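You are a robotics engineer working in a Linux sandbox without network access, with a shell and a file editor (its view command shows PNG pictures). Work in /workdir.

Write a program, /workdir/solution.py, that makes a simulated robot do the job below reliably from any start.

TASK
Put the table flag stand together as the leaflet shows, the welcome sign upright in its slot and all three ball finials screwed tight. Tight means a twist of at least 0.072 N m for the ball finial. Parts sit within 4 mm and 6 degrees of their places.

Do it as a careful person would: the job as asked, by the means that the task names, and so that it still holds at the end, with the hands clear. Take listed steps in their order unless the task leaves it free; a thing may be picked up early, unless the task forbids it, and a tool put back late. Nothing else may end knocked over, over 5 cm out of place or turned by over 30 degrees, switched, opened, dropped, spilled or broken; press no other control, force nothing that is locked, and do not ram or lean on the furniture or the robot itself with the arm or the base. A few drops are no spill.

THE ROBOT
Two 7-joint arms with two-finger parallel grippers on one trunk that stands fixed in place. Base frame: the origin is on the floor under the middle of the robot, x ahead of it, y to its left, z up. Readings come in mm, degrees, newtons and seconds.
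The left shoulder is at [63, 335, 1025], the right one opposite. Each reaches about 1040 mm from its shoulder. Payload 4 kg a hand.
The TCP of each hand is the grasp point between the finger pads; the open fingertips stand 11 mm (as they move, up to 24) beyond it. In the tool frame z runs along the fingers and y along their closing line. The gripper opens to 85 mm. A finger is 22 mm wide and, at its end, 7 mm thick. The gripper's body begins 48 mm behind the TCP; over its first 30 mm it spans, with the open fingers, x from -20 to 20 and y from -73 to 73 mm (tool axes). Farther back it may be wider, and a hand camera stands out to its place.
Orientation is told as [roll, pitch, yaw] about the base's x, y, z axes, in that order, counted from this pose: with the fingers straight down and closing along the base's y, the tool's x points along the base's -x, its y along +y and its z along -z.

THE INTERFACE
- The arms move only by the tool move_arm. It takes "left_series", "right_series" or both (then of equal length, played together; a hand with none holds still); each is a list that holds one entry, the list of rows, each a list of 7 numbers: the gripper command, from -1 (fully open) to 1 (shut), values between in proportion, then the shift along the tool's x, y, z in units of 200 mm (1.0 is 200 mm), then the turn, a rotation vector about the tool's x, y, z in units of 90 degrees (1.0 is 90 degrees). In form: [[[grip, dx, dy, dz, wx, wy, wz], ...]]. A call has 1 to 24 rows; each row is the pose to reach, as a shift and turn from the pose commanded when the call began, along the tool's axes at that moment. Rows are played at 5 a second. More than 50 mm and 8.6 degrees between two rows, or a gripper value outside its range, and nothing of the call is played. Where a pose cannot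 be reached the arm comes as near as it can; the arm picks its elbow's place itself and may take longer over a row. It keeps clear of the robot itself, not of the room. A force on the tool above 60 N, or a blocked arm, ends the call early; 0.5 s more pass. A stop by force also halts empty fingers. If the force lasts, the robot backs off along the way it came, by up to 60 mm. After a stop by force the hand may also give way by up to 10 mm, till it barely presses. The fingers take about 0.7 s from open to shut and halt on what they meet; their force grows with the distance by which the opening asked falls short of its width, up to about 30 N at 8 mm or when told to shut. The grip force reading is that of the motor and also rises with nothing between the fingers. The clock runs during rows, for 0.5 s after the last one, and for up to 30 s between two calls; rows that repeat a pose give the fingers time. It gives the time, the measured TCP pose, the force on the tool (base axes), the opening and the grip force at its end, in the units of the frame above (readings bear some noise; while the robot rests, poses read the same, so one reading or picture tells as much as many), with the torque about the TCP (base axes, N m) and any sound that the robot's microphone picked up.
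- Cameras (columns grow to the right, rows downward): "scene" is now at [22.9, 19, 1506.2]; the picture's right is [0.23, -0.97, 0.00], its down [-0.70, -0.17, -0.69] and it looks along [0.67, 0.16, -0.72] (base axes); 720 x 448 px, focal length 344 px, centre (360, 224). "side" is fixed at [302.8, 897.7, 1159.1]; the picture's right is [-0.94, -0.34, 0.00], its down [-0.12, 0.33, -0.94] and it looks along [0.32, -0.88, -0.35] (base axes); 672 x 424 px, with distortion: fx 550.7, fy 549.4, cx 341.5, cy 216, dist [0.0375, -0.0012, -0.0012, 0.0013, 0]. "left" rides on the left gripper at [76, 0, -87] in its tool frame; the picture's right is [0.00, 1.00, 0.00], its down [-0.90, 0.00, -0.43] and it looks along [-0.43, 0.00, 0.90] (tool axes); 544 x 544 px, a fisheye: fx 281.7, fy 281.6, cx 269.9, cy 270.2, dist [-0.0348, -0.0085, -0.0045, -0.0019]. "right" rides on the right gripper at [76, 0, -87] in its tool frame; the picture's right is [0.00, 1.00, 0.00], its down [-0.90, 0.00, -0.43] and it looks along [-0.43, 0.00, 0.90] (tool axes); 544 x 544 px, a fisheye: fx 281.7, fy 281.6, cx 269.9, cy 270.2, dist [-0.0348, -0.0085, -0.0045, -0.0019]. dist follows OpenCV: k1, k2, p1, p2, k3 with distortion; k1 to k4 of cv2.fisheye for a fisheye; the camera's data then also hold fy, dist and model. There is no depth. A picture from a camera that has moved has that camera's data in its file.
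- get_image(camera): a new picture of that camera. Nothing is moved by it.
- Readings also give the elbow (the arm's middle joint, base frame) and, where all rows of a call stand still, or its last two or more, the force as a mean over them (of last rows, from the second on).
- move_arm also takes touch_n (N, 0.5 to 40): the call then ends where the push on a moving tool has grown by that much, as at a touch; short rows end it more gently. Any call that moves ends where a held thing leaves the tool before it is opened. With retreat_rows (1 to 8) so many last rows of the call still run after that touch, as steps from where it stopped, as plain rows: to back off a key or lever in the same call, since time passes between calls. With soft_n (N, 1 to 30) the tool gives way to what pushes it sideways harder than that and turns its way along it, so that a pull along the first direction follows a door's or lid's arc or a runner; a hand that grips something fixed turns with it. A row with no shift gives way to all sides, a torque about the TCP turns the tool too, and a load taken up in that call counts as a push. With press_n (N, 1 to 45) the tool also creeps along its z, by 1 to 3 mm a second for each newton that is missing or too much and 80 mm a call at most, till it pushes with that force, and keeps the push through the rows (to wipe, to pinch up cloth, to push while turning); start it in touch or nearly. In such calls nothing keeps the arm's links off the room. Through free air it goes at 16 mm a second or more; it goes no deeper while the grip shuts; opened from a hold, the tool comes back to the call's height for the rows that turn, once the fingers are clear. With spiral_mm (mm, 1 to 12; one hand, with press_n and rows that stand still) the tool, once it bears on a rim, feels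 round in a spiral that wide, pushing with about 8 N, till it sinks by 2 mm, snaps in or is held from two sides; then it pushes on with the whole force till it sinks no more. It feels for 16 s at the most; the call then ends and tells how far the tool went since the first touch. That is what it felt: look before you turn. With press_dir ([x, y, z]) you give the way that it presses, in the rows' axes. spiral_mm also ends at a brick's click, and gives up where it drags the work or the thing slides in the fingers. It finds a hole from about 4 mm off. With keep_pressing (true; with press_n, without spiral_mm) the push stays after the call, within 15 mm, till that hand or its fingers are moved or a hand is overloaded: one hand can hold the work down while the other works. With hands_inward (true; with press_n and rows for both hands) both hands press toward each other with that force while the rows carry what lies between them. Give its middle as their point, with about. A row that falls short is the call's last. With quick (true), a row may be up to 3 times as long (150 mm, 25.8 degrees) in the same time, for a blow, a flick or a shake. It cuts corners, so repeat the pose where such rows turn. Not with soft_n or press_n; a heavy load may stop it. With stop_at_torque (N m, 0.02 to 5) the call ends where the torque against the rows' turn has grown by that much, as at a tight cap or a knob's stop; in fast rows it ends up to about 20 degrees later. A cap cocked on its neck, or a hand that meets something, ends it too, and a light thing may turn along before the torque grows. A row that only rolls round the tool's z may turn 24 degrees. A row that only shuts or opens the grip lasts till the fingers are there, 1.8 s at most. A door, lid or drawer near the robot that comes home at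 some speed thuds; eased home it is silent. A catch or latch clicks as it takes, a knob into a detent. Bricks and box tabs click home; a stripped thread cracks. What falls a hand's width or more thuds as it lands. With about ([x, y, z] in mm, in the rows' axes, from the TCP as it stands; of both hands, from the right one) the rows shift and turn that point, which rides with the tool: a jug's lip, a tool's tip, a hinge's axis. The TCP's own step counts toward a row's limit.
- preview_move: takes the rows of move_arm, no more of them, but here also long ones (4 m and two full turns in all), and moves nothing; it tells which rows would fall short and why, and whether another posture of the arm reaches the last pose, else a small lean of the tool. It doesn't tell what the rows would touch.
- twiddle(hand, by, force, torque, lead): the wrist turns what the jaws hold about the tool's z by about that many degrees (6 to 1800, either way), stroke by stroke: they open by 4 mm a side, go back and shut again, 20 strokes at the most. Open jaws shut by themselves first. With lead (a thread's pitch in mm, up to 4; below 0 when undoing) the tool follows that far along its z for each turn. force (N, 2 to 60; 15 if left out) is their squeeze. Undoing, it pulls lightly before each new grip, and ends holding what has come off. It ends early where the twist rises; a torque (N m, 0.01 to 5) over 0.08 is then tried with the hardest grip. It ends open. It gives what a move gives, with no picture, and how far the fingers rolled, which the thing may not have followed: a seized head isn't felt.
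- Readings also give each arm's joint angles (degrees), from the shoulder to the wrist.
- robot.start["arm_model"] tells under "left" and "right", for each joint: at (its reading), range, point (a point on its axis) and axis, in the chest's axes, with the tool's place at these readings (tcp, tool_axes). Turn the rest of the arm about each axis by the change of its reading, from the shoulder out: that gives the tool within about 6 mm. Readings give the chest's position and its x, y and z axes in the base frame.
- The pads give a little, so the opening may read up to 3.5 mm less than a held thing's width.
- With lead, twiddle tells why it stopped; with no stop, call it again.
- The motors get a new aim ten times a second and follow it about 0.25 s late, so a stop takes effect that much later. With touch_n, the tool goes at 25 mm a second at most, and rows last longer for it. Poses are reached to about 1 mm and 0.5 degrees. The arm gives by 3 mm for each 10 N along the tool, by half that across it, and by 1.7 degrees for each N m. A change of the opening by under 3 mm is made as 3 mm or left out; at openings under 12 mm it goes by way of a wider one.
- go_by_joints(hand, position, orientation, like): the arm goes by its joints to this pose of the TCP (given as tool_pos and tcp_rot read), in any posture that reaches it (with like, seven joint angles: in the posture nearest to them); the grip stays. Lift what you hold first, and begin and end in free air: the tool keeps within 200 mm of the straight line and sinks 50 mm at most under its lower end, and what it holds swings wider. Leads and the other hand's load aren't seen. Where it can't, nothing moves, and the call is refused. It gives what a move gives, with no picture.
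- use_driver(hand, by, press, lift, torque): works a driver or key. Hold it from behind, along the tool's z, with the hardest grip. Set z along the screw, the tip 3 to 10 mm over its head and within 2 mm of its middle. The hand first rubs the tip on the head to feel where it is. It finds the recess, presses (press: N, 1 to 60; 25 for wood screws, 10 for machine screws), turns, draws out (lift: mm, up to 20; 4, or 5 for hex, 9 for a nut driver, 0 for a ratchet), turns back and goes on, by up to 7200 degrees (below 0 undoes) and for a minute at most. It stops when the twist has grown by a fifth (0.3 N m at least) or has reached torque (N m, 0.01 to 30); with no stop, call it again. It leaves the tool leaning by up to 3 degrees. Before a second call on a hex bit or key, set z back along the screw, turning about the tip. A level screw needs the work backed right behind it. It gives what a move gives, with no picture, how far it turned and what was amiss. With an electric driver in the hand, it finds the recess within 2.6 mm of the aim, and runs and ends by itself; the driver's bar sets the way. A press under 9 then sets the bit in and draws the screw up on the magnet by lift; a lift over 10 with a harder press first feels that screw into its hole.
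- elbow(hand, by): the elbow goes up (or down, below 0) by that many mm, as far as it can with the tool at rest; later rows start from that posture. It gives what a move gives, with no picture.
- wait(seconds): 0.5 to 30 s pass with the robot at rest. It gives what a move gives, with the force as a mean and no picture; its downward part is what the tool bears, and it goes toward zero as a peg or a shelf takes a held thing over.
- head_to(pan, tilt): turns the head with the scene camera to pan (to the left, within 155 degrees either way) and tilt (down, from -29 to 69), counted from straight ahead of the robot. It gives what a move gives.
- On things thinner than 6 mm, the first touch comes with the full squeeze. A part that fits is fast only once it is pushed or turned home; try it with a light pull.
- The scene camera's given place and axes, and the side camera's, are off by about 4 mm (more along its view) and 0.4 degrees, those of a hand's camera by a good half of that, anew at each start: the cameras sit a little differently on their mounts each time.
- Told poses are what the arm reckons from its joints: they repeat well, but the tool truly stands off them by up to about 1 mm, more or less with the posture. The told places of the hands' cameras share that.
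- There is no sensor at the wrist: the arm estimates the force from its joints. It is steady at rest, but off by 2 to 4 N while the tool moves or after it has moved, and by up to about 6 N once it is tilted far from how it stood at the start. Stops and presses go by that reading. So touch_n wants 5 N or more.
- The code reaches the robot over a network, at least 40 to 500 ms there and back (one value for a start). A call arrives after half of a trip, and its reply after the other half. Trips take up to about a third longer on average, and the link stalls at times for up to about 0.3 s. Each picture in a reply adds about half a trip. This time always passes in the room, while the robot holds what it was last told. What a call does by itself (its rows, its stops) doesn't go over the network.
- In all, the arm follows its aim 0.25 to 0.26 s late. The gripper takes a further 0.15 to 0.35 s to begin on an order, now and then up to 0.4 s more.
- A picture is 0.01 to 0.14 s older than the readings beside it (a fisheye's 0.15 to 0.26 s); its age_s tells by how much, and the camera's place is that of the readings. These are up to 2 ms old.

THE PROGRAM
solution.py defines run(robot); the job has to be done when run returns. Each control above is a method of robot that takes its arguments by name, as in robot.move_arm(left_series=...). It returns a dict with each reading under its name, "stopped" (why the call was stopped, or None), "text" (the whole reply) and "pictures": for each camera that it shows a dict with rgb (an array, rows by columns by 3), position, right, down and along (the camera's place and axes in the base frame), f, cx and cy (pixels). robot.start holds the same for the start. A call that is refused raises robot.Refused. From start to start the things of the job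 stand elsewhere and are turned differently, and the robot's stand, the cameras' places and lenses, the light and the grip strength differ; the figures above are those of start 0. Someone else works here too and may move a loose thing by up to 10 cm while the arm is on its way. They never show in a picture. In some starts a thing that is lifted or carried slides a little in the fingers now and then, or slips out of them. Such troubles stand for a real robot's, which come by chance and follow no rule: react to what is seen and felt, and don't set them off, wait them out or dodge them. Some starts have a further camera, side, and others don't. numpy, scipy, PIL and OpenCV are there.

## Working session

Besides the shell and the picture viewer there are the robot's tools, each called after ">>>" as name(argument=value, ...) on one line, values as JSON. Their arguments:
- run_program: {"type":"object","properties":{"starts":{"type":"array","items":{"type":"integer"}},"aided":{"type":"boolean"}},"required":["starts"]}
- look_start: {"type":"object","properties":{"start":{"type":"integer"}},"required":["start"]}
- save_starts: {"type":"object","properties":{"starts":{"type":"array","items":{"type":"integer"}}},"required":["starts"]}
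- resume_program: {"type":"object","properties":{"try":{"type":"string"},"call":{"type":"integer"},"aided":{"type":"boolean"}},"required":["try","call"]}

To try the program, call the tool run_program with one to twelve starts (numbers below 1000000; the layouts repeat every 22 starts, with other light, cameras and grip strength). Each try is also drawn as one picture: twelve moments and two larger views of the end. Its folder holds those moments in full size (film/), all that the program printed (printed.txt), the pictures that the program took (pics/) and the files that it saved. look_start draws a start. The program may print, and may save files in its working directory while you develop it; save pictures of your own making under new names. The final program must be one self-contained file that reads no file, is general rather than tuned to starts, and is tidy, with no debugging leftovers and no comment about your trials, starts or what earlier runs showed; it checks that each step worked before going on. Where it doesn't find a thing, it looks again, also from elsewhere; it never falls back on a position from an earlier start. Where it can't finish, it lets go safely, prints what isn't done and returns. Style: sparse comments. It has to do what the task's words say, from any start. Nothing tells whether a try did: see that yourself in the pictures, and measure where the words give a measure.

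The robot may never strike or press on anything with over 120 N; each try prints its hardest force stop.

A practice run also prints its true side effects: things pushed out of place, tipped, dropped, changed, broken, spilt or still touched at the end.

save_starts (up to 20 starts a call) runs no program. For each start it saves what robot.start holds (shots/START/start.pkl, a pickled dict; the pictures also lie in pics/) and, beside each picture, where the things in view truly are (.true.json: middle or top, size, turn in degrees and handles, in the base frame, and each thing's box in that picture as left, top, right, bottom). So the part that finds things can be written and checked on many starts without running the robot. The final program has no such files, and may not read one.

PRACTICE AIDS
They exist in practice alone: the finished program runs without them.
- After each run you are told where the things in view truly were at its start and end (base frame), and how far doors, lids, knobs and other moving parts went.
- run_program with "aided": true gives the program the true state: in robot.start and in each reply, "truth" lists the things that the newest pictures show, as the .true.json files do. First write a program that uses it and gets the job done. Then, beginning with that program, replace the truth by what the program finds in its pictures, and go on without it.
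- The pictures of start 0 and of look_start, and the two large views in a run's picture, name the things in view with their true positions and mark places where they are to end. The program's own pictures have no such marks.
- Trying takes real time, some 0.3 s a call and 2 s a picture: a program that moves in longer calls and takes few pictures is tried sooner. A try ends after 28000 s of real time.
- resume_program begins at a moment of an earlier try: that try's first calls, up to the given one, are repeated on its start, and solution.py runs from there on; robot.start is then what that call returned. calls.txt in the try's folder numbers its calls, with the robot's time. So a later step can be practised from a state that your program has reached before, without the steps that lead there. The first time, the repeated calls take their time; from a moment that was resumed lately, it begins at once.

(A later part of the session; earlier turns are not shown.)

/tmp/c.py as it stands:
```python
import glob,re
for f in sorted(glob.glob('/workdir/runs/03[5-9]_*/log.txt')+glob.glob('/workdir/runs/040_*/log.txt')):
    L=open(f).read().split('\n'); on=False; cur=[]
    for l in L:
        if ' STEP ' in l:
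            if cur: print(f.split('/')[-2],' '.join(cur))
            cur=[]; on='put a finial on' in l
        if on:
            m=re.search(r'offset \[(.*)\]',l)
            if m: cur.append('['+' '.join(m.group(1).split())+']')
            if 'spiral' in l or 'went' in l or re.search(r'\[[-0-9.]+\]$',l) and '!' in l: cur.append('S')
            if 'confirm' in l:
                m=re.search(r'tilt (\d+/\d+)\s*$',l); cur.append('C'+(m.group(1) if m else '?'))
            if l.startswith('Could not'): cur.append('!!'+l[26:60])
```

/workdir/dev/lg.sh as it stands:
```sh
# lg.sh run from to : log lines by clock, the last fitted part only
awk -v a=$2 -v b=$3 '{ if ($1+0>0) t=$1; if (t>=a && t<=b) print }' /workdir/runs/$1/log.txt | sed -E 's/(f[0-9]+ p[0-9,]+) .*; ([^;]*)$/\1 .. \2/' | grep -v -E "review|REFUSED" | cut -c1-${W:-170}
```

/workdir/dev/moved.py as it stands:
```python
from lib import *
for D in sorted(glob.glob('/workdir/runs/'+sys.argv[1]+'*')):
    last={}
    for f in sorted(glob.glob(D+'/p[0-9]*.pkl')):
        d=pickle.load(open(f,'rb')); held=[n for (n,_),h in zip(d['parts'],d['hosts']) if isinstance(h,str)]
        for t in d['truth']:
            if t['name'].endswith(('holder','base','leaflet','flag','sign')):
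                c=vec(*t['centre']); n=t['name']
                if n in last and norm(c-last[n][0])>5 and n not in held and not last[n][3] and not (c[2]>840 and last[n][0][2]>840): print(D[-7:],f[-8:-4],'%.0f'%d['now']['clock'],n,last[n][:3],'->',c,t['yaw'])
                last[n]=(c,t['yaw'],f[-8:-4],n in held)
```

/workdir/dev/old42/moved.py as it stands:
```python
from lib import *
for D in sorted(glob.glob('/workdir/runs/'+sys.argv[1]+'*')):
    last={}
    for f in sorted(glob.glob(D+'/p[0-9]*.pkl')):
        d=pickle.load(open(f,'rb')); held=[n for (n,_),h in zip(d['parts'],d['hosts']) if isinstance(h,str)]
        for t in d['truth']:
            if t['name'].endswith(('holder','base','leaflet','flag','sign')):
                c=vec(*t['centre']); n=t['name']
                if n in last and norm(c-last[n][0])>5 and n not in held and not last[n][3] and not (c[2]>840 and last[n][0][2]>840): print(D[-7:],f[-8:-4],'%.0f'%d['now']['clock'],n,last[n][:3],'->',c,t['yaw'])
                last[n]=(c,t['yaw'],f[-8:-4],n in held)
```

>>> run_program(starts=[130,131,132,133,134,135,136,137,138,139,140,141], aided=true)

```text
start 130: the program ran to its end; ended at 2699 s after 1212 calls; force stops 0; side effects: none; picture: runs/044_start130/film.png
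truly, at the start (base frame, mm): flag stand base middle [719.0, 47.0, 755.0], turned -96.0 degrees; short mast middle [583.0, 290.0, 816.0], turned 6.0 degrees; pink flag middle [508.0, 114.0, 767.0], turned 81.0 degrees; tall mast middle [722.0, 304.0, 833.0], turned 6.0 degrees; red flag middle [684.0, -242.0, 767.0], turned -17.0 degrees; short mast middle [652.0, 297.0, 816.0], turned 6.0 degrees; white flag middle [628.0, 170.0, 767.0], turned 71.0 degrees; welcome sign middle [602.0, 19.0, 766.0], turned -98.0 degrees; ball finial middle [582.0, -81.0, 749.0], turned -30.0 degrees; ball finial middle [743.0, 215.0, 749.0], turned -178.0 degrees; ball finial middle [564.0, 218.0, 749.0], turned -93.0 degrees; mast holder middle [652.0, 297.0, 754.0], turned -84.0 degrees; sign holder middle [602.0, 19.0, 748.0], turned -98.0 degrees; flag holder middle [655.0, -162.0, 761.0], turned -90.0 degrees
truly, at the end (base frame, mm): flag stand base middle [719.0, 47.0, 755.0], turned -96.0 degrees; short mast middle [743.0, 135.0, 818.0], turned -16.0 degrees; pink flag middle [739.0, 101.0, 851.0], turned -97.0 degrees; tall mast middle [733.0, 45.0, 835.0], turned -13.0 degrees; red flag middle [730.0, 11.0, 886.0], turned -96.0 degrees; short mast middle [724.0, -44.0, 818.0], turned -26.0 degrees; white flag middle [720.0, -79.0, 851.0], turned -96.0 degrees; welcome sign middle [695.0, 50.0, 766.0], turned 84.0 degrees; ball finial middle [724.0, -44.0, 894.0], turned 124.0 degrees; ball finial middle [733.0, 45.0, 929.0], turned -69.0 degrees; ball finial middle [743.0, 135.0, 894.0], turned 4.0 degrees; mast holder middle [652.0, 297.0, 754.0], turned -84.0 degrees
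222 Could not bring the ball finial forward: stopped in row 6 (left hand): the held thing left the tool; the commanded pose is now the measured one
2096 Could not put a finial on: stopped in row 6 (left hand): the held thing left the tool; the commanded pose is now the measured one
2699 The flag stand is together.
2699 cpu 174 pictures 272

start 131: the program ran to its end; ended at 3882 s after 1917 calls; force stops 0; side effects: flags finial2 on the floor; picture: runs/044_start131/film.png
truly, at the start (base frame, mm): flag stand base middle [733.0, 84.0, 755.0], turned 86.0 degrees; short mast middle [571.0, 294.0, 816.0], turned -1.0 degrees; pink flag middle [745.0, -206.0, 767.0], turned -36.0 degrees; tall mast middle [711.0, 290.0, 833.0], turned -1.0 degrees; red flag middle [602.0, -172.0, 754.0], turned 82.0 degrees; short mast middle [641.0, 292.0, 816.0], turned -1.0 degrees; white flag middle [630.0, -155.0, 760.0], turned 108.0 degrees; welcome sign middle [623.0, 169.0, 766.0], turned -87.0 degrees; ball finial middle [793.0, 257.0, 749.0], turned 148.0 degrees; ball finial middle [681.0, 372.0, 749.0], turned -142.0 degrees; ball finial middle [531.0, 46.0, 749.0], turned -132.0 degrees; sign holder middle [623.0, 169.0, 748.0], turned -87.0 degrees; mast holder middle [641.0, 292.0, 754.0], turned -91.0 degrees; flag holder middle [655.0, -112.0, 761.0], turned -90.0 degrees
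truly, at the end (base frame, mm): flag stand base middle [733.0, 84.0, 755.0], turned 86.0 degrees; short mast middle [713.0, -5.0, 818.0], turned -24.0 degrees; pink flag middle [739.0, 20.0, 851.0], turned 44.0 degrees; tall mast middle [718.0, 85.0, 835.0], turned 85.0 degrees; red flag middle [721.0, 120.0, 886.0], turned 86.0 degrees; short mast middle [725.0, 175.0, 818.0], turned -48.0 degrees; white flag middle [727.0, 210.0, 851.0], turned 87.0 degrees; welcome sign middle [757.0, 83.0, 766.0], turned -93.0 degrees; ball finial middle [718.0, 85.0, 929.0], turned -124.0 degrees; ball finial middle [725.0, 175.0, 894.0], turned 91.0 degrees; ball finial middle [705.0, 127.0, 9.0], turned 154.0 degrees; flag holder middle [655.0, -113.0, 761.0], turned -90.0 degrees; sign holder middle [623.0, 169.0, 748.0], turned -87.0 degrees; mast holder middle [641.0, 292.0, 754.0], turned -91.0 degrees; leaflet middle [975.0, 87.0, 873.0], turned -101.0 degrees
1465 Could not put a finial on: stopped (right hand): the held thing left the tool; the commanded pose is now the measured one
1626 Could not put a finial on: stopped (left hand): the held thing left the tool; the commanded pose is now the measured one
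2180 Could not put a finial on: stopped in row 5 (left hand): the held thing left the tool; the commanded pose is now the measured one
2688 Could not put a finial on: the ball finial isn't to be found
3289 Could not put a finial on: the ball finial isn't to be found
3774 Could not put a finial on: the ball finial isn't to be found
3882 stopped early
3882 cpu 247 pictures 450

start 132: the program ran to its end; ended at 2169 s after 1039 calls; force stops 0; side effects: none; picture: runs/044_start132/film.png
truly, at the start (base frame, mm): flag stand base middle [752.0, 181.0, 755.0], turned -94.0 degrees; short mast middle [585.0, 360.0, 816.0], turned 0.0 degrees; pink flag middle [557.0, 260.0, 767.0], turned 175.0 degrees; tall mast middle [725.0, 360.0, 833.0], turned 0.0 degrees; red flag middle [637.0, -78.0, 755.0], turned 66.0 degrees; short mast middle [655.0, 360.0, 816.0], turned 0.0 degrees; white flag middle [782.0, 5.0, 767.0], turned -96.0 degrees; welcome sign middle [628.0, 130.0, 766.0], turned -122.0 degrees; ball finial middle [532.0, 214.0, 749.0], turned -94.0 degrees; ball finial middle [636.0, 435.0, 749.0], turned -5.0 degrees; ball finial middle [544.0, 155.0, 749.0], turned -127.0 degrees; mast holder middle [655.0, 360.0, 754.0], turned -90.0 degrees; sign holder middle [628.0, 130.0, 748.0], turned -122.0 degrees; flag holder middle [694.0, -45.0, 761.0], turned -96.0 degrees
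truly, at the end (base frame, mm): flag stand base middle [752.0, 183.0, 755.0], turned -94.0 degrees; short mast middle [773.0, 271.0, 818.0], turned 68.0 degrees; pink flag middle [771.0, 236.0, 851.0], turned -94.0 degrees; tall mast middle [767.0, 182.0, 835.0], turned -102.0 degrees; red flag middle [765.0, 147.0, 886.0], turned -94.0 degrees; short mast middle [761.0, 92.0, 818.0], turned 25.0 degrees; white flag middle [759.0, 57.0, 851.0], turned -92.0 degrees; welcome sign middle [727.0, 184.0, 766.0], turned -94.0 degrees; ball finial middle [761.0, 92.0, 894.0], turned 43.0 degrees; ball finial middle [767.0, 182.0, 929.0], turned 88.0 degrees; ball finial middle [773.0, 271.0, 894.0], turned 91.0 degrees; mast holder middle [655.0, 360.0, 754.0], turned -90.0 degrees
2169 The flag stand is together.
2169 cpu 144 pictures 236

start 133: the program ran to its end; ended at 2193 s after 1112 calls; force stops 0; side effects: none; picture: runs/044_start133/film.png
truly, at the start (base frame, mm): flag stand base middle [738.0, 81.0, 755.0], turned -94.0 degrees; short mast middle [641.0, 335.0, 816.0], turned -23.0 degrees; pink flag middle [713.0, -205.0, 781.0], turned 168.0 degrees; tall mast middle [770.0, 281.0, 833.0], turned -23.0 degrees; red flag middle [635.0, -247.0, 767.0], turned -160.0 degrees; short mast middle [705.0, 308.0, 816.0], turned -23.0 degrees; white flag middle [584.0, -15.0, 767.0], turned 155.0 degrees; welcome sign middle [630.0, 100.0, 766.0], turned -90.0 degrees; ball finial middle [576.0, 132.0, 749.0], turned -37.0 degrees; ball finial middle [654.0, -40.0, 749.0], turned 133.0 degrees; ball finial middle [641.0, 203.0, 749.0], turned 46.0 degrees; flag holder middle [754.0, -187.0, 761.0], turned -99.0 degrees; sign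 holder middle [630.0, 100.0, 748.0], turned -90.0 degrees; mast holder middle [705.0, 308.0, 754.0], turned -113.0 degrees
truly, at the end (base frame, mm): flag stand base middle [738.0, 81.0, 755.0], turned -94.0 degrees; short mast middle [759.0, 170.0, 818.0], turned 55.0 degrees; pink flag middle [757.0, 135.0, 851.0], turned -94.0 degrees; tall mast middle [753.0, 80.0, 835.0], turned -2.0 degrees; red flag middle [751.0, 46.0, 886.0], turned -94.0 degrees; short mast middle [747.0, -9.0, 818.0], turned -33.0 degrees; white flag middle [745.0, -44.0, 851.0], turned -94.0 degrees; welcome sign middle [714.0, 83.0, 766.0], turned 86.0 degrees; ball finial middle [759.0, 170.0, 894.0], turned 77.0 degrees; ball finial middle [753.0, 80.0, 929.0], turned 142.0 degrees; ball finial middle [747.0, -9.0, 894.0], turned 179.0 degrees; mast holder middle [706.0, 306.0, 754.0], turned -112.0 degrees
2193 The flag stand is together.
2193 cpu 155 pictures 247

start 134: the program ran to its end; ended at 796 s after 321 calls; force stops 0; side effects: none; picture: runs/044_start134/film.png
truly, at the start (base frame, mm): flag stand base middle [742.0, 93.0, 755.0], turned -82.0 degrees; short mast middle [551.0, 339.0, 816.0], turned 0.0 degrees; pink flag middle [734.0, -124.0, 781.0], turned -19.0 degrees; tall mast middle [691.0, 338.0, 833.0], turned 0.0 degrees; red flag middle [659.0, 25.0, 767.0], turned 94.0 degrees; short mast middle [621.0, 339.0, 816.0], turned 0.0 degrees; white flag middle [606.0, -198.0, 767.0], turned 4.0 degrees; welcome sign middle [617.0, 114.0, 766.0], turned -83.0 degrees; ball finial middle [533.0, 108.0, 749.0], turned 148.0 degrees; ball finial middle [810.0, -78.0, 749.0], turned 57.0 degrees; ball finial middle [674.0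, 249.0, 749.0], turned 93.0 degrees; sign holder middle [617.0, 114.0, 748.0], turned -83.0 degrees; mast holder middle [621.0, 339.0, 754.0], turned -90.0 degrees; flag holder middle [655.0, -113.0, 761.0], turned -90.0 degrees
truly, at the end (base frame, mm): flag stand base middle [816.0, 130.0, 755.0], turned -88.0 degrees; short mast middle [551.0, 339.0, 816.0], turned 0.0 degrees; pink flag middle [734.0, -124.0, 781.0], turned -19.0 degrees; tall mast middle [691.0, 338.0, 833.0], turned 0.0 degrees; red flag middle [659.0, 25.0, 767.0], turned 94.0 degrees; short mast middle [621.0, 339.0, 816.0], turned 0.0 degrees; white flag middle [606.0, -198.0, 767.0], turned 4.0 degrees; welcome sign middle [550.0, 240.0, 758.0], turned 180.0 degrees; ball finial middle [533.0, 108.0, 749.0], turned 148.0 degrees; ball finial middle [548.0, 19.0, 749.0], turned -160.0 degrees; ball finial middle [674.0, 249.0, 749.0], turned 93.0 degrees; leaflet middle [979.0, 139.0, 873.0], turned -93.0 degrees; sign holder middle [622.0, 114.0, 748.0], turned -83.0 degrees; flag holder middle [655.0, -113.0, 761.0], turned -90.0 degrees; mast holder middle [621.0, 339.0, 754.0], turned -90.0 degrees
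304 Could not put the sign in its slot: the base isn't where it was
404 Could not put the sign in its slot: there is no grasp for the welcome sign
446 Could not put the sign in its slot: there is no grasp for the welcome sign
482 Could not put the sign in its slot: there is no grasp for the welcome sign
653 Could not put the sign in its slot: there is no grasp for the welcome sign
703 Could not put the sign in its slot: there is no grasp for the welcome sign
756 Could not put the sign in its slot: there is no grasp for the welcome sign
796 stopped early
796 cpu 117 pictures 71

start 135: the program ran to its end; ended at 2590 s after 1119 calls; force stops 0; side effects: none; picture: runs/044_start135/film.png
truly, at the start (base frame, mm): flag stand base middle [737.0, 83.0, 755.0], turned -96.0 degrees; short mast middle [620.0, 363.0, 816.0], turned -10.0 degrees; pink flag middle [530.0, 190.0, 767.0], turned 142.0 degrees; tall mast middle [758.0, 338.0, 833.0], turned -10.0 degrees; red flag middle [638.0, -129.0, 781.0], turned -95.0 degrees; short mast middle [689.0, 350.0, 816.0], turned -10.0 degrees; white flag middle [595.0, -35.0, 767.0], turned -20.0 degrees; welcome sign middle [612.0, 131.0, 766.0], turned -98.0 degrees; ball finial middle [627.0, 251.0, 749.0], turned 50.0 degrees; ball finial middle [723.0, 241.0, 749.0], turned -98.0 degrees; ball finial middle [553.0, 47.0, 749.0], turned -53.0 degrees; flag holder middle [641.0, -127.0, 761.0], turned -90.0 degrees; sign holder middle [612.0, 131.0, 748.0], turned -98.0 degrees; mast holder middle [689.0, 350.0, 754.0], turned -100.0 degrees
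truly, at the end (base frame, mm): flag stand base middle [750.0, 71.0, 755.0], turned -102.0 degrees; short mast middle [783.0, 156.0, 818.0], turned -59.0 degrees; pink flag middle [776.0, 122.0, 851.0], turned -102.0 degrees; tall mast middle [764.0, 68.0, 835.0], turned -99.0 degrees; red flag middle [757.0, 34.0, 886.0], turned -102.0 degrees; short mast middle [746.0, -20.0, 818.0], turned -124.0 degrees; white flag middle [738.0, -54.0, 851.0], turned -102.0 degrees; welcome sign middle [726.0, 77.0, 766.0], turned -102.0 degrees; ball finial middle [764.0, 68.0, 929.0], turned 143.0 degrees; ball finial middle [746.0, -20.0, 894.0], turned 85.0 degrees; ball finial middle [783.0, 156.0, 894.0], turned 84.0 degrees; mast holder middle [689.0, 350.0, 754.0], turned -100.0 degrees
253 Could not put the sign in its slot: the base isn't where it was
2590 The flag stand is together.
2590 cpu 163 pictures 252

start 136: the program ran to its end; ended at 2035 s after 1064 calls; force stops 0; side effects: none; picture: runs/044_start136/film.png
truly, at the start (base frame, mm): flag stand base middle [739.0, 78.0, 755.0], turned -94.0 degrees; short mast middle [576.0, 373.0, 816.0], turned -15.0 degrees; pink flag middle [544.0, -4.0, 767.0], turned -7.0 degrees; tall mast middle [711.0, 337.0, 833.0], turned -15.0 degrees; red flag middle [537.0, 179.0, 767.0], turned 11.0 degrees; short mast middle [644.0, 355.0, 816.0], turned -15.0 degrees; white flag middle [779.0, -168.0, 744.0], turned -77.0 degrees; welcome sign middle [652.0, 144.0, 766.0], turned -94.0 degrees; ball finial middle [630.0, -6.0, 749.0], turned -6.0 degrees; ball finial middle [739.0, 262.0, 749.0], turned -140.0 degrees; ball finial middle [541.0, 248.0, 749.0], turned -159.0 degrees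; flag holder middle [639.0, -138.0, 761.0], turned -83.0 degrees; sign holder middle [652.0, 144.0, 748.0], turned -94.0 degrees
truly, at the end (base frame, mm): flag stand base middle [739.0, 78.0, 755.0], turned -94.0 degrees; short mast middle [760.0, 167.0, 818.0], turned -34.0 degrees; pink flag middle [757.0, 132.0, 851.0], turned -94.0 degrees; tall mast middle [754.0, 77.0, 835.0], turned -46.0 degrees; red flag middle [750.0, 43.0, 886.0], turned -95.0 degrees; short mast middle [748.0, -13.0, 818.0], turned -105.0 degrees; white flag middle [745.0, -48.0, 851.0], turned -94.0 degrees; welcome sign middle [714.0, 79.0, 766.0], turned -94.0 degrees; ball finial middle [760.0, 167.0, 894.0], turned 89.0 degrees; ball finial middle [754.0, 77.0, 929.0], turned 72.0 degrees; ball finial middle [748.0, -13.0, 894.0], turned 65.0 degrees; mast holder middle [644.0, 355.0, 754.0], turned -105.0 degrees
2035 The flag stand is together.
2035 cpu 139 pictures 233

start 137: the program ran to its end; ended at 2461 s after 1056 calls; force stops 0; side effects: none; picture: runs/044_start137/film.png
truly, at the start (base frame, mm): flag stand base middle [714.0, 102.0, 755.0], turned -89.0 degrees; short mast middle [558.0, 332.0, 816.0], turned -3.0 degrees; pink flag middle [661.0, -138.0, 781.0], turned -96.0 degrees; tall mast middle [698.0, 325.0, 833.0], turned -3.0 degrees; red flag middle [788.0, 88.0, 767.0], turned 92.0 degrees; short mast middle [628.0, 328.0, 816.0], turned -3.0 degrees; white flag middle [602.0, 133.0, 767.0], turned -71.0 degrees; welcome sign middle [635.0, 118.0, 766.0], turned -88.0 degrees; ball finial middle [562.0, 0.0, 749.0], turned -95.0 degrees; ball finial middle [590.0, 214.0, 749.0], turned -85.0 degrees; ball finial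 middle [531.0, 102.0, 749.0], turned -94.0 degrees; flag holder middle [668.0, -104.0, 761.0], turned -96.0 degrees; mast holder middle [628.0, 328.0, 754.0], turned -93.0 degrees; sign holder middle [635.0, 118.0, 748.0], turned -88.0 degrees
truly, at the end (base frame, mm): flag stand base middle [715.0, 102.0, 755.0], turned -89.0 degrees; short mast middle [727.0, 192.0, 818.0], turned -87.0 degrees; pink flag middle [728.0, 157.0, 851.0], turned -89.0 degrees; tall mast middle [729.0, 102.0, 835.0], turned -14.0 degrees; red flag middle [730.0, 67.0, 886.0], turned -89.0 degrees; short mast middle [730.0, 13.0, 818.0], turned -96.0 degrees; white flag middle [731.0, -22.0, 851.0], turned -89.0 degrees; welcome sign middle [690.0, 102.0, 766.0], turned 91.0 degrees; ball finial middle [727.0, 192.0, 894.0], turned 68.0 degrees; ball finial middle [730.0, 13.0, 894.0], turned 78.0 degrees; ball finial middle [729.0, 102.0, 929.0], turned 55.0 degrees; mast holder middle [628.0, 328.0, 754.0], turned -93.0 degrees
2461 The flag stand is together.
2461 cpu 168 pictures 226

start 138: the program ran to its end; ended at 2325 s after 1095 calls; force stops 0; side effects: none; picture: runs/044_start138/film.png
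truly, at the start (base frame, mm): flag stand base middle [718.0, 127.0, 755.0], turned -90.0 degrees; short mast middle [550.0, 327.0, 816.0], turned -4.0 degrees; pink flag middle [600.0, -134.0, 744.0], turned -105.0 degrees; tall mast middle [690.0, 318.0, 833.0], turned -4.0 degrees; red flag middle [697.0, -47.0, 767.0], turned 178.0 degrees; short mast middle [620.0, 323.0, 816.0], turned -4.0 degrees; white flag middle [756.0, -152.0, 781.0], turned 9.0 degrees; welcome sign middle [639.0, 94.0, 766.0], turned -90.0 degrees; ball finial middle [792.0, 240.0, 749.0], turned 56.0 degrees; ball finial middle [534.0, -92.0, 749.0], turned -56.0 degrees; ball finial middle [562.0, 190.0, 749.0], turned 4.0 degrees; mast holder middle [620.0, 323.0, 754.0], turned -94.0 degrees; flag holder middle [732.0, -169.0, 761.0], turned -102.0 degrees; sign holder middle [639.0, 94.0, 748.0], turned -90.0 degrees
truly, at the end (base frame, mm): flag stand base middle [718.0, 127.0, 755.0], turned -90.0 degrees; short mast middle [732.0, 36.0, 818.0], turned -114.0 degrees; pink flag middle [733.0, 181.0, 851.0], turned -91.0 degrees; tall mast middle [732.0, 126.0, 835.0], turned 9.0 degrees; red flag middle [732.0, 91.0, 886.0], turned -90.0 degrees; short mast middle [733.0, 216.0, 818.0], turned -68.0 degrees; white flag middle [731.0, 2.0, 851.0], turned -91.0 degrees; welcome sign middle [694.0, 126.0, 766.0], turned 89.0 degrees; ball finial middle [732.0, 36.0, 894.0], turned 163.0 degrees; ball finial middle [733.0, 216.0, 894.0], turned 108.0 degrees; ball finial middle [732.0, 126.0, 929.0], turned 140.0 degrees; mast holder middle [620.0, 323.0, 754.0], turned -94.0 degrees
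2325 The flag stand is together.
2325 cpu 145 pictures 241

start 139: the program ran to its end; ended at 2064 s after 1014 calls; force stops 0; side effects: none; picture: runs/044_start139/film.png
truly, at the start (base frame, mm): flag stand base middle [712.0, 164.0, 755.0], turned -95.0 degrees; short mast middle [672.0, 410.0, 816.0], turned 0.0 degrees; pink flag middle [803.0, 28.0, 767.0], turned -73.0 degrees; tall mast middle [812.0, 411.0, 833.0], turned 0.0 degrees; red flag middle [642.0, -217.0, 767.0], turned -60.0 degrees; short mast middle [742.0, 411.0, 816.0], turned 0.0 degrees; white flag middle [561.0, 7.0, 767.0], turned -6.0 degrees; welcome sign middle [592.0, 196.0, 766.0], turned -87.0 degrees; ball finial middle [625.0, 312.0, 749.0], turned 105.0 degrees; ball finial middle [536.0, 170.0, 749.0], turned -175.0 degrees; ball finial middle [551.0, 306.0, 749.0], turned -10.0 degrees; flag holder middle [735.0, -127.0, 761.0], turned -92.0 degrees; sign holder middle [592.0, 196.0, 748.0], turned -87.0 degrees; mast holder middle [742.0, 411.0, 754.0], turned -90.0 degrees
truly, at the end (base frame, mm): flag stand base middle [712.0, 165.0, 755.0], turned -95.0 degrees; short mast middle [735.0, 253.0, 818.0], turned 57.0 degrees; pink flag middle [732.0, 219.0, 851.0], turned -95.0 degrees; tall mast middle [726.0, 164.0, 835.0], turned -76.0 degrees; red flag middle [723.0, 129.0, 886.0], turned -95.0 degrees; short mast middle [719.0, 74.0, 818.0], turned -105.0 degrees; white flag middle [717.0, 39.0, 851.0], turned -95.0 degrees; welcome sign middle [688.0, 167.0, 766.0], turned -95.0 degrees; ball finial middle [726.0, 164.0, 929.0], turned 86.0 degrees; ball finial middle [735.0, 253.0, 894.0], turned 86.0 degrees; ball finial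 middle [719.0, 74.0, 894.0], turned 71.0 degrees; sign holder middle [592.0, 196.0, 748.0], turned -87.0 degrees; mast holder middle [742.0, 411.0, 754.0], turned -90.0 degrees
2064 The flag stand is together.
2064 cpu 135 pictures 220

start 140: the program ran to its end; ended at 2322 s after 1125 calls; force stops 0; side effects: none; picture: runs/044_start140/film.png
truly, at the start (base frame, mm): flag stand base middle [753.0, 43.0, 755.0], turned -101.0 degrees; short mast middle [552.0, 230.0, 816.0], turned 2.0 degrees; pink flag middle [562.0, -248.0, 767.0], turned -120.0 degrees; tall mast middle [692.0, 236.0, 833.0], turned 2.0 degrees; red flag middle [592.0, -119.0, 775.0], turned -68.0 degrees; short mast middle [622.0, 233.0, 816.0], turned 2.0 degrees; white flag middle [548.0, 44.0, 767.0], turned -136.0 degrees; welcome sign middle [645.0, 15.0, 766.0], turned -96.0 degrees; ball finial middle [728.0, 331.0, 749.0], turned 72.0 degrees; ball finial middle [547.0, 135.0, 749.0], turned -27.0 degrees; ball finial middle [634.0, 122.0, 749.0], turned 13.0 degrees; mast holder middle [622.0, 233.0, 754.0], turned -88.0 degrees; flag holder middle [690.0, -212.0, 761.0], turned -95.0 degrees; sign holder middle [645.0, 15.0, 748.0], turned -96.0 degrees
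truly, at the end (base frame, mm): flag stand base middle [753.0, 43.0, 755.0], turned -101.0 degrees; short mast middle [784.0, 129.0, 818.0], turned 113.0 degrees; pink flag middle [777.0, 95.0, 851.0], turned -101.0 degrees; tall mast middle [767.0, 41.0, 835.0], turned -167.0 degrees; red flag middle [760.0, 7.0, 886.0], turned -101.0 degrees; short mast middle [750.0, -48.0, 818.0], turned -100.0 degrees; white flag middle [743.0, -82.0, 851.0], turned -101.0 degrees; welcome sign middle [729.0, 48.0, 766.0], turned -101.0 degrees; ball finial middle [750.0, -48.0, 894.0], turned 57.0 degrees; ball finial middle [784.0, 129.0, 894.0], turned 62.0 degrees; ball finial middle [767.0, 41.0, 929.0], turned 135.0 degrees; mast holder middle [622.0, 233.0, 754.0], turned -88.0 degrees
2322 The flag stand is together.
2322 cpu 156 pictures 251

start 141: the program ran to its end; ended at 2122 s after 1075 calls; force stops 0; side effects: none; picture: runs/044_start141/film.png
truly, at the start (base frame, mm): flag stand base middle [726.0, 119.0, 755.0], turned -90.0 degrees; short mast middle [546.0, 301.0, 816.0], turned -2.0 degrees; pink flag middle [669.0, 102.0, 755.0], turned 104.0 degrees; tall mast middle [686.0, 297.0, 833.0], turned -2.0 degrees; red flag middle [642.0, -165.0, 781.0], turned -90.0 degrees; short mast middle [616.0, 299.0, 816.0], turned -2.0 degrees; white flag middle [593.0, -15.0, 767.0], turned -173.0 degrees; welcome sign middle [615.0, 107.0, 766.0], turned -78.0 degrees; ball finial middle [569.0, 220.0, 749.0], turned -126.0 degrees; ball finial middle [544.0, 374.0, 749.0], turned 14.0 degrees; ball finial middle [520.0, 187.0, 749.0], turned -72.0 degrees; mast holder middle [616.0, 299.0, 754.0], turned -92.0 degrees; sign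 holder middle [615.0, 107.0, 748.0], turned -78.0 degrees; flag holder middle [698.0, -136.0, 761.0], turned -102.0 degrees
truly, at the end (base frame, mm): flag stand base middle [726.0, 119.0, 755.0], turned -90.0 degrees; short mast middle [741.0, 209.0, 818.0], turned 53.0 degrees; pink flag middle [741.0, 175.0, 851.0], turned -90.0 degrees; tall mast middle [741.0, 119.0, 835.0], turned -81.0 degrees; red flag middle [741.0, 85.0, 886.0], turned -90.0 degrees; short mast middle [740.0, 29.0, 818.0], turned 14.0 degrees; white flag middle [740.0, -5.0, 851.0], turned -90.0 degrees; welcome sign middle [701.0, 119.0, 766.0], turned -90.0 degrees; ball finial middle [740.0, 29.0, 894.0], turned 38.0 degrees; ball finial middle [741.0, 119.0, 929.0], turned 71.0 degrees; ball finial middle [741.0, 209.0, 894.0], turned 84.0 degrees; mast holder middle [616.0, 299.0, 754.0], turned -92.0 degrees
2122 The flag stand is together.
2122 cpu 162 pictures 241
```

```bash
cd /workdir/dev; W=200 sh lg.sh 044_start134 270 800; echo; W=200 sh lg.sh 044_start131 1380 2300 | grep -v -E "twist|left [0-9]|inspect"
```

```text
   270  close_in left open 4.1 off [0.3 0.5 0.3] F [-0.1, 0.1, 0.1] | f3 p25 welcom 69/85 d[ 1.4  0.8 -0.2] err [2.4 1.1 0.3] yaw -83/-83 tilt 6/0
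   274  fit_load f4 p26 welcom 25/50 d[ 0.5 -0.8  0.1] err [-0.5  0.2 -0.2] yaw -84/-83 tilt 6/5
   286  carry True lean 15
   304  fit_load f5 p27,28,29 .. welcom 54/84 70/78 49/81 d[-0.7 -0.2 -0.1] err [-0.  -1.2 -0.3] yaw 98/97 tilt 1/0
   304 presence base 0.48 [27, 28, 29]
Could not put the sign in its slot: the base isn't where it was
   363 examine base True p33 [816.3 128.6 753.7] err [ 0.3 -1.4 -1.3] yaw -88/-88 tilt 0/0
   363 STEP ['draw the base nearer'] cpu 29
   363 draw_base [816.3 128.6 753.7]
   363 shove base 0 options
   363  shove (False, array([816.3, 128.6, 753.7]))
   363  draw_base [816.3 128.6 753.7]
   363 STEP ['draw the base nearer'] cpu 30
   363 draw_base [816.3 128.6 753.7]
   363 shove base 0 options
   363  shove (False, array([816.3, 128.6, 753.7]))
   363  draw_base [816.3 128.6 753.7]
   363 STEP ['draw the base nearer'] cpu 30
   363 draw_base [816.3 128.6 753.7]
   363 shove base 0 options
   363  shove (False, array([816.3, 128.6, 753.7]))
   363  draw_base [816.3 128.6 753.7]
   363 STEP ['draw the base nearer'] cpu 31
   363 draw_base [816.3 128.6 753.7]
   363 shove base 0 options
   363  shove (False, array([816.3, 128.6, 753.7]))
   363  draw_base [816.3 128.6 753.7]
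   363 STEP ['draw the base nearer'] cpu 32
   363 draw_base [816.3 128.6 753.7]
   363 shove base 0 options
   363  shove (False, array([816.3, 128.6, 753.7]))
   363  draw_base [816.3 128.6 753.7]
   363 STEP ['put the sign in its slot'] cpu 33
   378  carry True lean 10
   404 examine welcome sign True p35 [549.3 240.3 759. ] err [-0.7  0.3  1. ] yaw 0/180 tilt 1/0
Could not put the sign in its slot: there is no grasp for the welcome sign
   434 examine base True p37 [815.8 129.4 754. ] err [-0.2 -0.6 -1. ] yaw -88/-88 tilt 0/0
   434 STEP ['put the sign in its slot'] cpu 44
   446 examine welcome sign True p39 [549.3 240.5 759.3] err [-0.7  0.5  1.3] yaw -0/180 tilt 1/0
Could not put the sign in its slot: there is no grasp for the welcome sign
   469 examine base True p41 [816.  131.4 754.3] err [ 0.   1.4 -0.7] yaw -88/-88 tilt 1/0
   469 STEP ['put the sign in its slot'] cpu 56
   482 examine welcome sign True p43 [550.  239.6 763.1] err [-0.  -0.4  5.1] yaw -179/180 tilt 2/0
Could not put the sign in its slot: there is no grasp for the welcome sign
   482 survey 
   613 examine white flag True p57 [ 605.6 -199.   767.3] err [-0.4 -1.   0.3] yaw 4/4 tilt 0/0
   613  survey []
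   636 examine base True p59 [816.3 130.2 754.5] err [ 0.3  0.2 -0.5] yaw -88/-88 tilt 1/0
   636 STEP ['put the sign in its slot'] cpu 79
   653 examine welcome sign True p61 [551.1 240.5 758. ] err [ 1.1  0.5 -0. ] yaw 0/180 tilt 1/0
Could not put the sign in its slot: there is no grasp for the welcome sign
   680 examine base True p63 [817.3 128.9 754.7] err [ 1.3 -1.1 -0.3] yaw -88/-88 tilt 1/0
   680 STEP ['put the sign in its slot'] cpu 91
   703 examine welcome sign True p65 [549.5 238.9 759.6] err [-0.5 -1.1  1.6] yaw -180/180 tilt 2/0
Could not put the sign in its slot: there is no grasp for the welcome sign
   732 examine base True p67 [817.6 130.6 755.2] err [1.6 0.6 0.2] yaw -88/-88 tilt 1/0
   732 STEP ['put the sign in its slot'] cpu 104
   756 examine welcome sign True p69 [549.  240.  761.1] err [-1.  -0.   3.1] yaw 0/180 tilt 2/0
Could not put the sign in its slot: there is no grasp for the welcome sign
   796 examine base True p71 [817.3 130.6 755. ] err [ 1.3  0.6 -0. ] yaw -88/-88 tilt 1/0
   796 STEP ['put the sign in its slot'] cpu 117
stopped early
cpu 117 pictures 71

  1406 STEP ['put a finial on'] cpu 92
  1442 examine ball finial True p158 [553.3 129.7 748.3] err [-0.7 -0.3 -0.7] yaw 89/3 tilt 90/88
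  1442 pick ball finial right w18 slew 0 lean 31 [556.  116.6 769.2]
  1459  close_in right open 17.1 off [ 0.8  0.3 -0.5] F [0.6, -0.9, 2.0] | f80 p159 ball f 24/42 d[0.1 1.2 0. ] err [-0.6  0.9 -0.7] yaw 88/3 tilt 90/88
  1462  fit_load f81 p160 ball f 28/40 d[ 0.3  0.7 -0.1] err [-0.2  0.4 -0.1] tilt 89/88
Could not put a finial on: stopped (right hand): the held thing left the tool; the commanded pose is now the measured one
  1465 lose ball finial
  1470 survey 
  1565  survey []
  1588 examine base True p174 [733.1  84.7 754.5] err [ 0.1  0.7 -0.5] yaw 86/86 tilt 0/0
  1588 STEP ['put a finial on'] cpu 105
  1606 examine ball finial True p176 [538.5  70.6 748.4] err [-0.5 -0.4 -0.6] yaw -54/45 tilt 86/88
  1606 pick ball finial left w18 slew 0 lean 26 [532.   80.8 767.9]
  1621  close_in left open 17.7 off [ 0.4  0.1 -0.2] F [0.2, 2.3, 1.6] | f86 p177 ball f 32/45 d[ 0.7  0.4 -0. ] err [ 0.2  0.  -0.6] yaw -55/45 tilt 86/88
  1624  fit_load f87 p178 ball f 32/44 d[-0.2 -0.1 -0.7] err [-0.5 -0.5 -0.6] tilt 86/88
Could not put a finial on: stopped (left hand): the held thing left the tool; the commanded pose is now the measured one
  1626 lose ball finial
  1630 survey 
  1709  survey []
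  1733 examine base True p192 [732.7  84.5 754.9] err [-0.3  0.5 -0.1] yaw 86/86 tilt 0/0
  1733 STEP ['put a finial on'] cpu 117
  1748 examine ball finial True p194 [514.7  48.5 749. ] err [ 0.7  0.5 -0. ] yaw 35/124 tilt 89/88
  1748 pick ball finial right w18 slew 0 lean 29 [504.8  40.2 768.2]
  1770  close_in right open 17.7 off [-0.6 -0.2  0.7] F [0.0, 0.1, 1.0] | f92 p195 ball f 31/43 d[-0.3  1.2 -0. ] err [ 0.3  1.7 -0. ] yaw 35/124 tilt 89/88
  1773  fit_load f93 p196 ball f 29/47 d[ 0.2  0.3 -0.4] err [ 0.1  1.2 -0.3] tilt 89/88
  1785  carry True lean 60
  1792  fit_load f94 p197,198 .. ball f 28/45 4/15 d[-0.5  0.1  0.1] err [ 0.4 -0.4  0. ] tilt 2/2
  1794  carry False lean 60
  1797  fit_load f95 p199,200 .. ball f 25/45 5/16 d[-0.2 -0.1 -0.4] err [ 0.2 -0.5  0.5] tilt 2/1
  1802  fit_load f96 p201,202 .. ball f 26/45 7/15 d[-0.5  0.4  0.2] err [0.1 0.4 0.2] tilt 2/0
  1802  offset [ 1.2 -0.3  2.5]
  1807  fit_load f97 p203,204 .. ball f 30/44 4/15 d[-0.1 -0.5 -0. ] err [ 0.  -0.4  0.5] tilt 1/0
  1807  offset [0.2 0.  0.7]
  1816  offset [0.1 0.  0.4]
  1816  confirm f98 p205,206 .. ball f 30/43 16/31 d[-0.3 -0.7  0.1] err [-0.6 -0.3  0.1] tilt 0/0
  1816 STEP ['screw a finial tight'] cpu 122
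  1816  screwing_plan ('left', array([ 18. ,  39.6, -80.4]), array([707.3,  90.8, 839.4]), 'lean 80')
  1847  close_in right open 11.7 off [ 0.3  0.  -0.3] F [-2.0, 1.0, -0.2] | f99 p207 .. ball f 38/57 d[ 1.3 -1.6 -0.5] err [ 0.8 -1.3 -0.6] tilt 0/0
  1863  close_in left open 17.1 off [0.2 0.6 0. ] F [-1.1, 0.5, -0.3] | f100 p208,209 .. ball f 7/23 52/88 d[-0.4  0.3 -0.5] err [ 0.4 -0.5 -0.6] tilt 0/0
  2123 STEP ['put a finial on'] cpu 144
  2145 examine ball finial True p237 [592.3 -48.2 749.1] err [0.3 0.8 0.1] yaw -159/-75 tilt 88/88
  2145 set_aside ball finial
  2145 pick ball finial left w30 slew -15 lean 58 [590.3 -32.9 762.9]
  2169  close_in left open 30.9 off [0.5 0.2 0.4] F [-2.3, 1.7, 1.5] | f126 p238 ball f 27/42 d[ 0.3 -1.   0. ] err [ 0.6 -0.2  0.2] yaw -160/-75 tilt 88/88
  2172  fit_load f127 p239 ball f 27/44 d[ 0.7  0.1 -0.6] err [0.3 0.1 0.1] tilt 89/87
  2179  carry True lean 58
Could not put a finial on: stopped in row 5 (left hand): the held thing left the tool; the commanded pose is now the measured one
  2180 lose ball finial
  2182   ! move_arm {'heard': 'thud, thud, thud'} 
  2185 survey 
  2294 examine ball finial False p253 [ 835.7 -417.2  822.7] err [ 117.7 -502.2 -106.3] yaw 21/-124 tilt 46/0
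  2294  survey ['ball finial']
```

```bash
cd /workdir/dev; sed -i "s#for f in sorted(.*#for f in sorted(glob.glob('/workdir/runs/'+__import__('sys').argv[1]+'_*/log.txt')):#" /tmp/c.py; python /tmp/c.py 044 | cut -c1-200; export OMP_NUM_THREADS=1; python moved.py 044 | cut -c1-170; sed -n 30,150p b_shapes.py
```

```text
044_start130 [1.3 -0.4 2.4] [1. 0.2 2.] [0.5 -0.4 0.7] C0/0
044_start130 [0.4 0.1 0.4] [0.4 0.3 0.7] [0.2 -0. 0.1] C0/0
044_start130 !! stopped in row 6 (left hand): the
044_start130 [0.5 0.1 2.5] [0.5 0.4 4.4] [0.5 0. 0.2] C1/0
044_start131 [0.4 2.8 4.3] [0.9 6.5 5.1] [0.6 2.1 0.8] [0.8 6.3 1.] [0.8 -0.9 1.9] [0.2 -0.6 2.4] [0.9 -0.4 0.3] C0/0
044_start131 !! stopped (right hand): the held th
044_start131 !! stopped (left hand): the held thi
044_start131 [1.2 -0.3 2.5] [0.2 0. 0.7] [0.1 0. 0.4] C0/0
044_start131 !! stopped in row 5 (left hand): the
044_start131 !! the ball finial isn't to be found
044_start131 !! the ball finial isn't to be found
044_start131 !! the ball finial isn't to be found
044_start132 [0.8 -0.1 1.8] [0.9 0.1 3.1] [0.5 -0.3 0.7] C1/0
044_start132 [1.1 0.3 1.7] [1.1 0.4 2.1] [1. 0.1 0.3] C0/0
044_start132 [1.1 -0.1 1.6] [1. 0.4 1.1] [0.9 -0.2 0.2] C1/0
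044_start133 [0.2 0.2 3.5] [0.3 -0.1 3.9] [1. -0.5 0.4] C0/0
044_start133 [0.9 -0.3 2.5] [0.3 -0.5 3.] [0.6 -0.3 1.] C0/0
044_start133 [0.3 0. 0.7] [0.5 -0.1 0.9] [0.4 -0.2 0.3] C1/0
044_start135 [1. 0. 1.1] [1. 0.4 1.8] [1. -0.3 0.5] C0/0
044_start135 [0.8 -0.2 0.4] [0.7 -0.2 1.3] [0.7 0. 0.6] C0/0
044_start135 [0.8 -0.1 0.7] [1. 0.3 0.5] [0.5 -0.3 0.9] C1/0
044_start136 [1.4 -0.6 3.6] [1.9 -0.2 4.5] [0.5 -0.5 0.3] C1/0
044_start136 [1.4 -0.5 1.2] [1.1 -0.6 3.] [0.9 -0.4 0.4] C1/0
044_start136 [0.9 -0.3 2.1] [0.7 0.1 1.6] [0.3 0. 0.3] C0/0
044_start137 [0.9 -0.5 0.4] [0.6 -0. 0.5] [0.8 -0.5 0.9] C0/0
044_start137 [0.7 -0.2 1.6] [0.6 -0.2 1.5] [0.7 -0.3 0.1] C0/0
044_start137 [0.6 -0.1 0.4] [0.8 0.1 1.] [0.3 -0. 0.3] C1/0
044_start138 [1.2 -0. 1.8] [1.7 0.2 1.2] [1. 0.4 0.5] C0/0
044_start138 [0.5 -0.2 0.9] [0.4 0. 1.2] [0.5 -0.1 0.1] C0/0
044_start138 [0.5 0.4 1.7] [0.2 0.7 2.3] [0.2 0.1 0.2] C1/0
044_start139 [0.8 -0.6 2.5] [1.1 -0.3 3.1] [0.6 -0. 0.4] C1/0
044_start139 [0.3 -0.2 0.5] [0.3 -0.1 0.5] [0.1 -0.3 0.2] C0/0
044_start139 [0.4 -0.1 0.8] [0.9 0.4 0.6] [0.6 -0.2 0.6] C0/0
044_start140 [0.4 0.2 1.8] [0.5 0.4 3.] [0.8 -0.2 0.6] C0/0
044_start140 [0.5 -0. 3.] [0.6 -0.1 2.2] [0.8 0.1 0.8] C0/0
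044_start140 [1.2 -0. 0.2] [1.2 0.2 0.1] [0.6 0. 0.3] C1/0
044_start141 [0.7 -0.4 0.6] [0.7 -0.1 0.3] [0.5 -0.4 0.5] C0/0
044_start141 [0.5 -0.5 1.3] [0.3 -0.5 2.1] [0.1 -0.4 0.3] C0/0
044_start141 [1.8 2.7 2.3] [2. 6.9 1.6] [0.4 0.1 1.1] [0.6 0.5 2.] [0.7 -0.2 0.3] C1/0
tart131 p020 182 white flag (array([ 630., -155.,  760.]), 108.0, 'p019') -> [ 655. -173.  778.] 114.0
tart131 p021 216 white flag (array([ 655., -173.,  778.]), 114.0, 'p020') -> [ 668. -160.  756.] 99.0
tart134 p025 264 flag stand base (array([742.,  93., 755.]), -82.0, 'p024') -> [816. 130. 755.] -88.0
tart135 p024 244 flag stand base (array([737.,  83., 755.]), -96.0, 'p023') -> [764.  69. 755.] -101.0
tart135 p032 322 flag stand base (array([764.,  69., 755.]), -101.0, 'p031') -> [750.  71. 755.] -102.0
    rests lists the ways it can stand or lie, as (axes, height of the origin over the table);
    play is how far it may be off such a rest, in mm and degrees. Edges under floor lie in shadow.
    """

    def __init__(self, solids, probes=(), rests=(), marks=(), play=(0.5, 0.1), floor=-np.inf):
        self.solids, self.probes, self.rests, self.marks = solids, probes, rests, marks
        self.play, self.floor = play, floor
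        self.boxes = np.array([box(*zip(V.min(0), V.max(0))) for _, V in solids])
        self.corners = np.vstack([V for _, V in solids])
        self.middle = (self.corners.min(0) + self.corners.max(0)) / 2
        self.grasps = []


class Grasps:
    """Ways to pinch a shape at one width, each given as (point, closing line, approach, depth, cost).

    The fingertips end depth past the point; bite is the least that they must reach below it
    where a surface is in their way, and sink takes them on into touch with it. The hand camera is best on
    the side that camera points to. With a slew, the fingers come in that many degrees askew and turn the
    thing as they shut.
    """

    def __init__(self, shape, width, opening, ways, camera, bite=6.0, sink=0.0, shut=0.0, slews=()):
        self.width, self.opening, self.bite, self.sink, self.shut, self.slew = width, opening, bite, sink, shut, 0.0
        rows = [(pose(point - (fingertip(width) - depth) * unit(z), frame(z, side * np.cross(y, z))), depth, cost)
                for point, y, z, depth, cost in ways for side in (1, -1)]
        T, depth, cost = map(np.array, zip(*rows))
        hand, body = hand_boxes(width + 2), np.vstack([beads(shape.boxes), dots(shape.corners)])
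        hand[:, 3, 0] += 1.5
        free = clearance(carried(np.linalg.inv(T), body), hand, 2) > -1
        self.T, self.depth, self.cost = T[free], depth[free], (cost - T[:, :3, 0] @ camera)[free]
        shape.grasps.append(self)
        for slew, side in grid(slews, (1, -1)):
            askew = copy.copy(self)
            askew.slew, askew.opening = side * slew, opening + 0.5 * slew
            shape.grasps.append(askew)


def around_axis(heights, slopes, best):
    return [(height * Z, level(roll + 90), rot(level(roll + 90), -slope) @ -Z, 11, abs(slope - best) / 30)
            for height in heights for slope in slopes for roll in ROLLS]


def base_shape():
    return Shape(
        [("white", block((-120, 120), (-37.5, 37.5), (0, 8))), ("white", block((-120, 120), (-9.5, 37.5), (8, 30))),
         ("brass", block((-53.2, 53.2), (-29.8, -19.6), (8, 16)))],
        [("white", grid((-112, -60, -30, 30, 60, 112), (-3, 31), (30,))),
         ("white", grid((-110, -75, 75, 110), (-31,), (8,))),
         ("-white", np.vstack([grid((-135, 135), (-25, 0, 25), (15,)), grid((-100, 0, 100), (-50, 55), (15,))])),
         ("brass", grid((-40, 0, 40), (-29, -21), (15,)))],
        [(UPRIGHT, 0)],
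        [("crease", block((-120, 120), y, (z,))) for y, z in (((-37.8, -9.5), 8), ((-9.5, 37.4), 30))]
        + [("dark", drum(4.7, [30.0], *hole[:2])) for hole in HOLES], floor=1)


def sign_shape():
    shape = Shape(
        [("blue", block((-49.7, 49.7), (-1.9, 1.9), (0, 36)))],
        [("blue", np.vstack([grid(np.linspace(-46, 46, 7), (0,), (29, 34)), grid((-47, 47), (0,), (12, 21))])),
         ("-blue", np.vstack([grid((-57, 57), (0,), (12, 30)), grid((-35, 0, 35), (-9, 9), (44,))]))],
        [(UPRIGHT, 8), (UPRIGHT, 0), (rot(X, 90), 2)], play=(1, 1))
    Grasps(shape, 4, 12, [(vec(x, 0, z), Y, rot(Y, lean) @ -Z, 7, abs(x) / 25 + abs(lean) / 40 + z / 4)
                          for x in (-40, -20, 0, 20, 40) for z in (30, 34) for lean in range(-75, 76, 15)], 0 * Z)
    Grasps(shape, 36, 46, [(vec(x, 0, 18), Z, rot(Z, lean) @ Y * side, 3, abs(lean) / 20)
                           for x in (-33, 33) for side in (1, -1) for lean in range(-30, 31, 10)],
           0 * Z, bite=0.4, sink=2)
    return shape


def mast_shape(extra):
    steps = [(8.9, 21, 25), (6, 25, 75 + extra), (3.4, 75 + extra, 127 + extra), (2.35, 127 + extra, 137 + extra)]
    pin = np.vstack([drum(3.9, [0]), drum(4.7, (1, 21))])
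    slope = 2.9 / (52 + extra)
    shape = Shape([("brass", pin)] + [("brass", drum(r, z)) for r, *z in steps],
                  [("brass", grid((0,), (0,), np.linspace(24, 130 + extra, 14))),
                   ("-brass", grid((0,), (0,), (150 + extra, 160 + extra, 170 + extra)))],
                  [(UPRIGHT, 7), (rot(Y, 90 + np.degrees(slope)), 8.9 + 23 * slope)], play=(1, 1.5))
    Grasps(shape, 12, 26, around_axis([58], (35, 45, 60, 75, 90, 105), 45)
           + [(*way[:4], 8) for way in around_axis((38, 64 + extra), (45, 70, 90, 110, 135), 45)], -1.5 * Z, bite=5)
    return shape


def finial_shape():
    shape = Shape(
        [("brass", drum(7, (0, 8))), ("brass", drum(8.4, (8, 13.4))), ("brass", ball(8.9, BALL))],
        [("brass", np.vstack([grid((0,), (-4, 4), (2, 8)), grid((0,), (-6.5, 0, 6.5), (13, 21)), [(0, 0, 27)]])),
         ("-brass", np.vstack([grid((0,), (-10, 10), (1, 5)), grid((0,), (-13, 13), (21,)), -6 * Z, 35 * Z]))],
        [(rot(Y, 88), 8), (UPRIGHT, 0)], play=(0.7, 3))
    Grasps(shape, 18, 28, around_axis([BALL], (45, 60, 75, 90, 105, 120, 135), 60), -Z, slews=(15, 30))
    Grasps(shape, 30, 38, [(15 * Z + aside * level(roll + 90), Z, level(roll), 6, 6 + abs(aside) / 2)
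                           for roll in ROLLS for aside in (-5, 0, 5)], 0 * Z, bite=2.5, slews=(15, 30))
    return shape


def flag_shape(colour, mark):
    halves = [np.array([(x, y, s * z) for x, z in ((6, 0), (66, 0), (77.6, 27.5), (6, 27.5)) for y in (-0.8, 0.8)])
              for s in (1, -1)]
    cloth = (colour, np.vstack([grid((0, 14, 58), (0,), (-22, 0, 22)), grid((36, 70), (0,), (-23, 23)),
                                grid((0,), (-5, 5), (-22, 22))]))
    emblem = (mark, diamond(10.5, 12, 0))
    around = ("-" + colour, np.vstack([grid((-13,), (0,), (-15, 15)), grid((15, 65), (0,), (-35, 35)), [(76, 0, 0)]]))
    shape = Shape([(colour, drum(7, (-27.5, 27.5)))] + [(colour, half) for half in halves],
                  [emblem, cloth, around] if colour == "white" else [cloth, emblem, around],
                  [(UPRIGHT, 27.5), (UPRIGHT, 41.5), (rot(Y, 4.7) @ rot(X, 90), 7), (rot(X, 90), 17)],
                  [(c, diamond(*size, y)) for c, size in ((mark, (14.3, 16.4)), ("-" + mark, (6.2, 7.1)))
                   for y in (-0.85, 0.85)], play=(5, 10))
    both = (1, -1)
    Grasps(shape, 1.6, 16, [(vec(x, 0, 17 * s), Y, rot(Y, lean) @ Z * -s, 9, x / 30 + abs(lean) / 40)
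                            for x in (23, 30, 44) for s in both for lean in range(-75, 76, 15)]
           + [(vec(59 + abs(z) / 3, 0, z), Y, rot(Y, lean) @ -X, 9, 7 + abs(lean) / 40)
              for z in (-18, -9, 0, 9, 18) for lean in range(-60, 61, 15)],
           -0.7 * X, slews=(15, 30))
    Grasps(shape, 55, 63, [(vec(x, 0, 0), Z, rot(Z, lean) @ Y * s, 8, x / 10 + abs(lean) / 12)
                           for x in (21, 26, 32, 40, 49, 58) for s in both for lean in range(-50, 51, 10)],
           -0.7 * X, bite=2.8, shut=47, slews=(8, 15, 30))
    Grasps(shape, 14, 20, [(vec(0, 0, z), rot(Z, s * tilt) @ X, rot(Z, s * tilt) @ rot(X, lean) @ Y * -s,
                            (tilt / 8 - 11 * abs(np.sin(np.radians(lean)))) / np.cos(np.radians(lean)),
                            7 + abs(lean) / 15 + abs(tilt - 20) / 10 + abs(z) / 15)
                           for z in (-12, 0, 12) for s in both for tilt in (15, 20, 30, 45)
                           for lean in range(-30, 31, 15)], 0 * Z, bite=1.5, slews=(15,))
```

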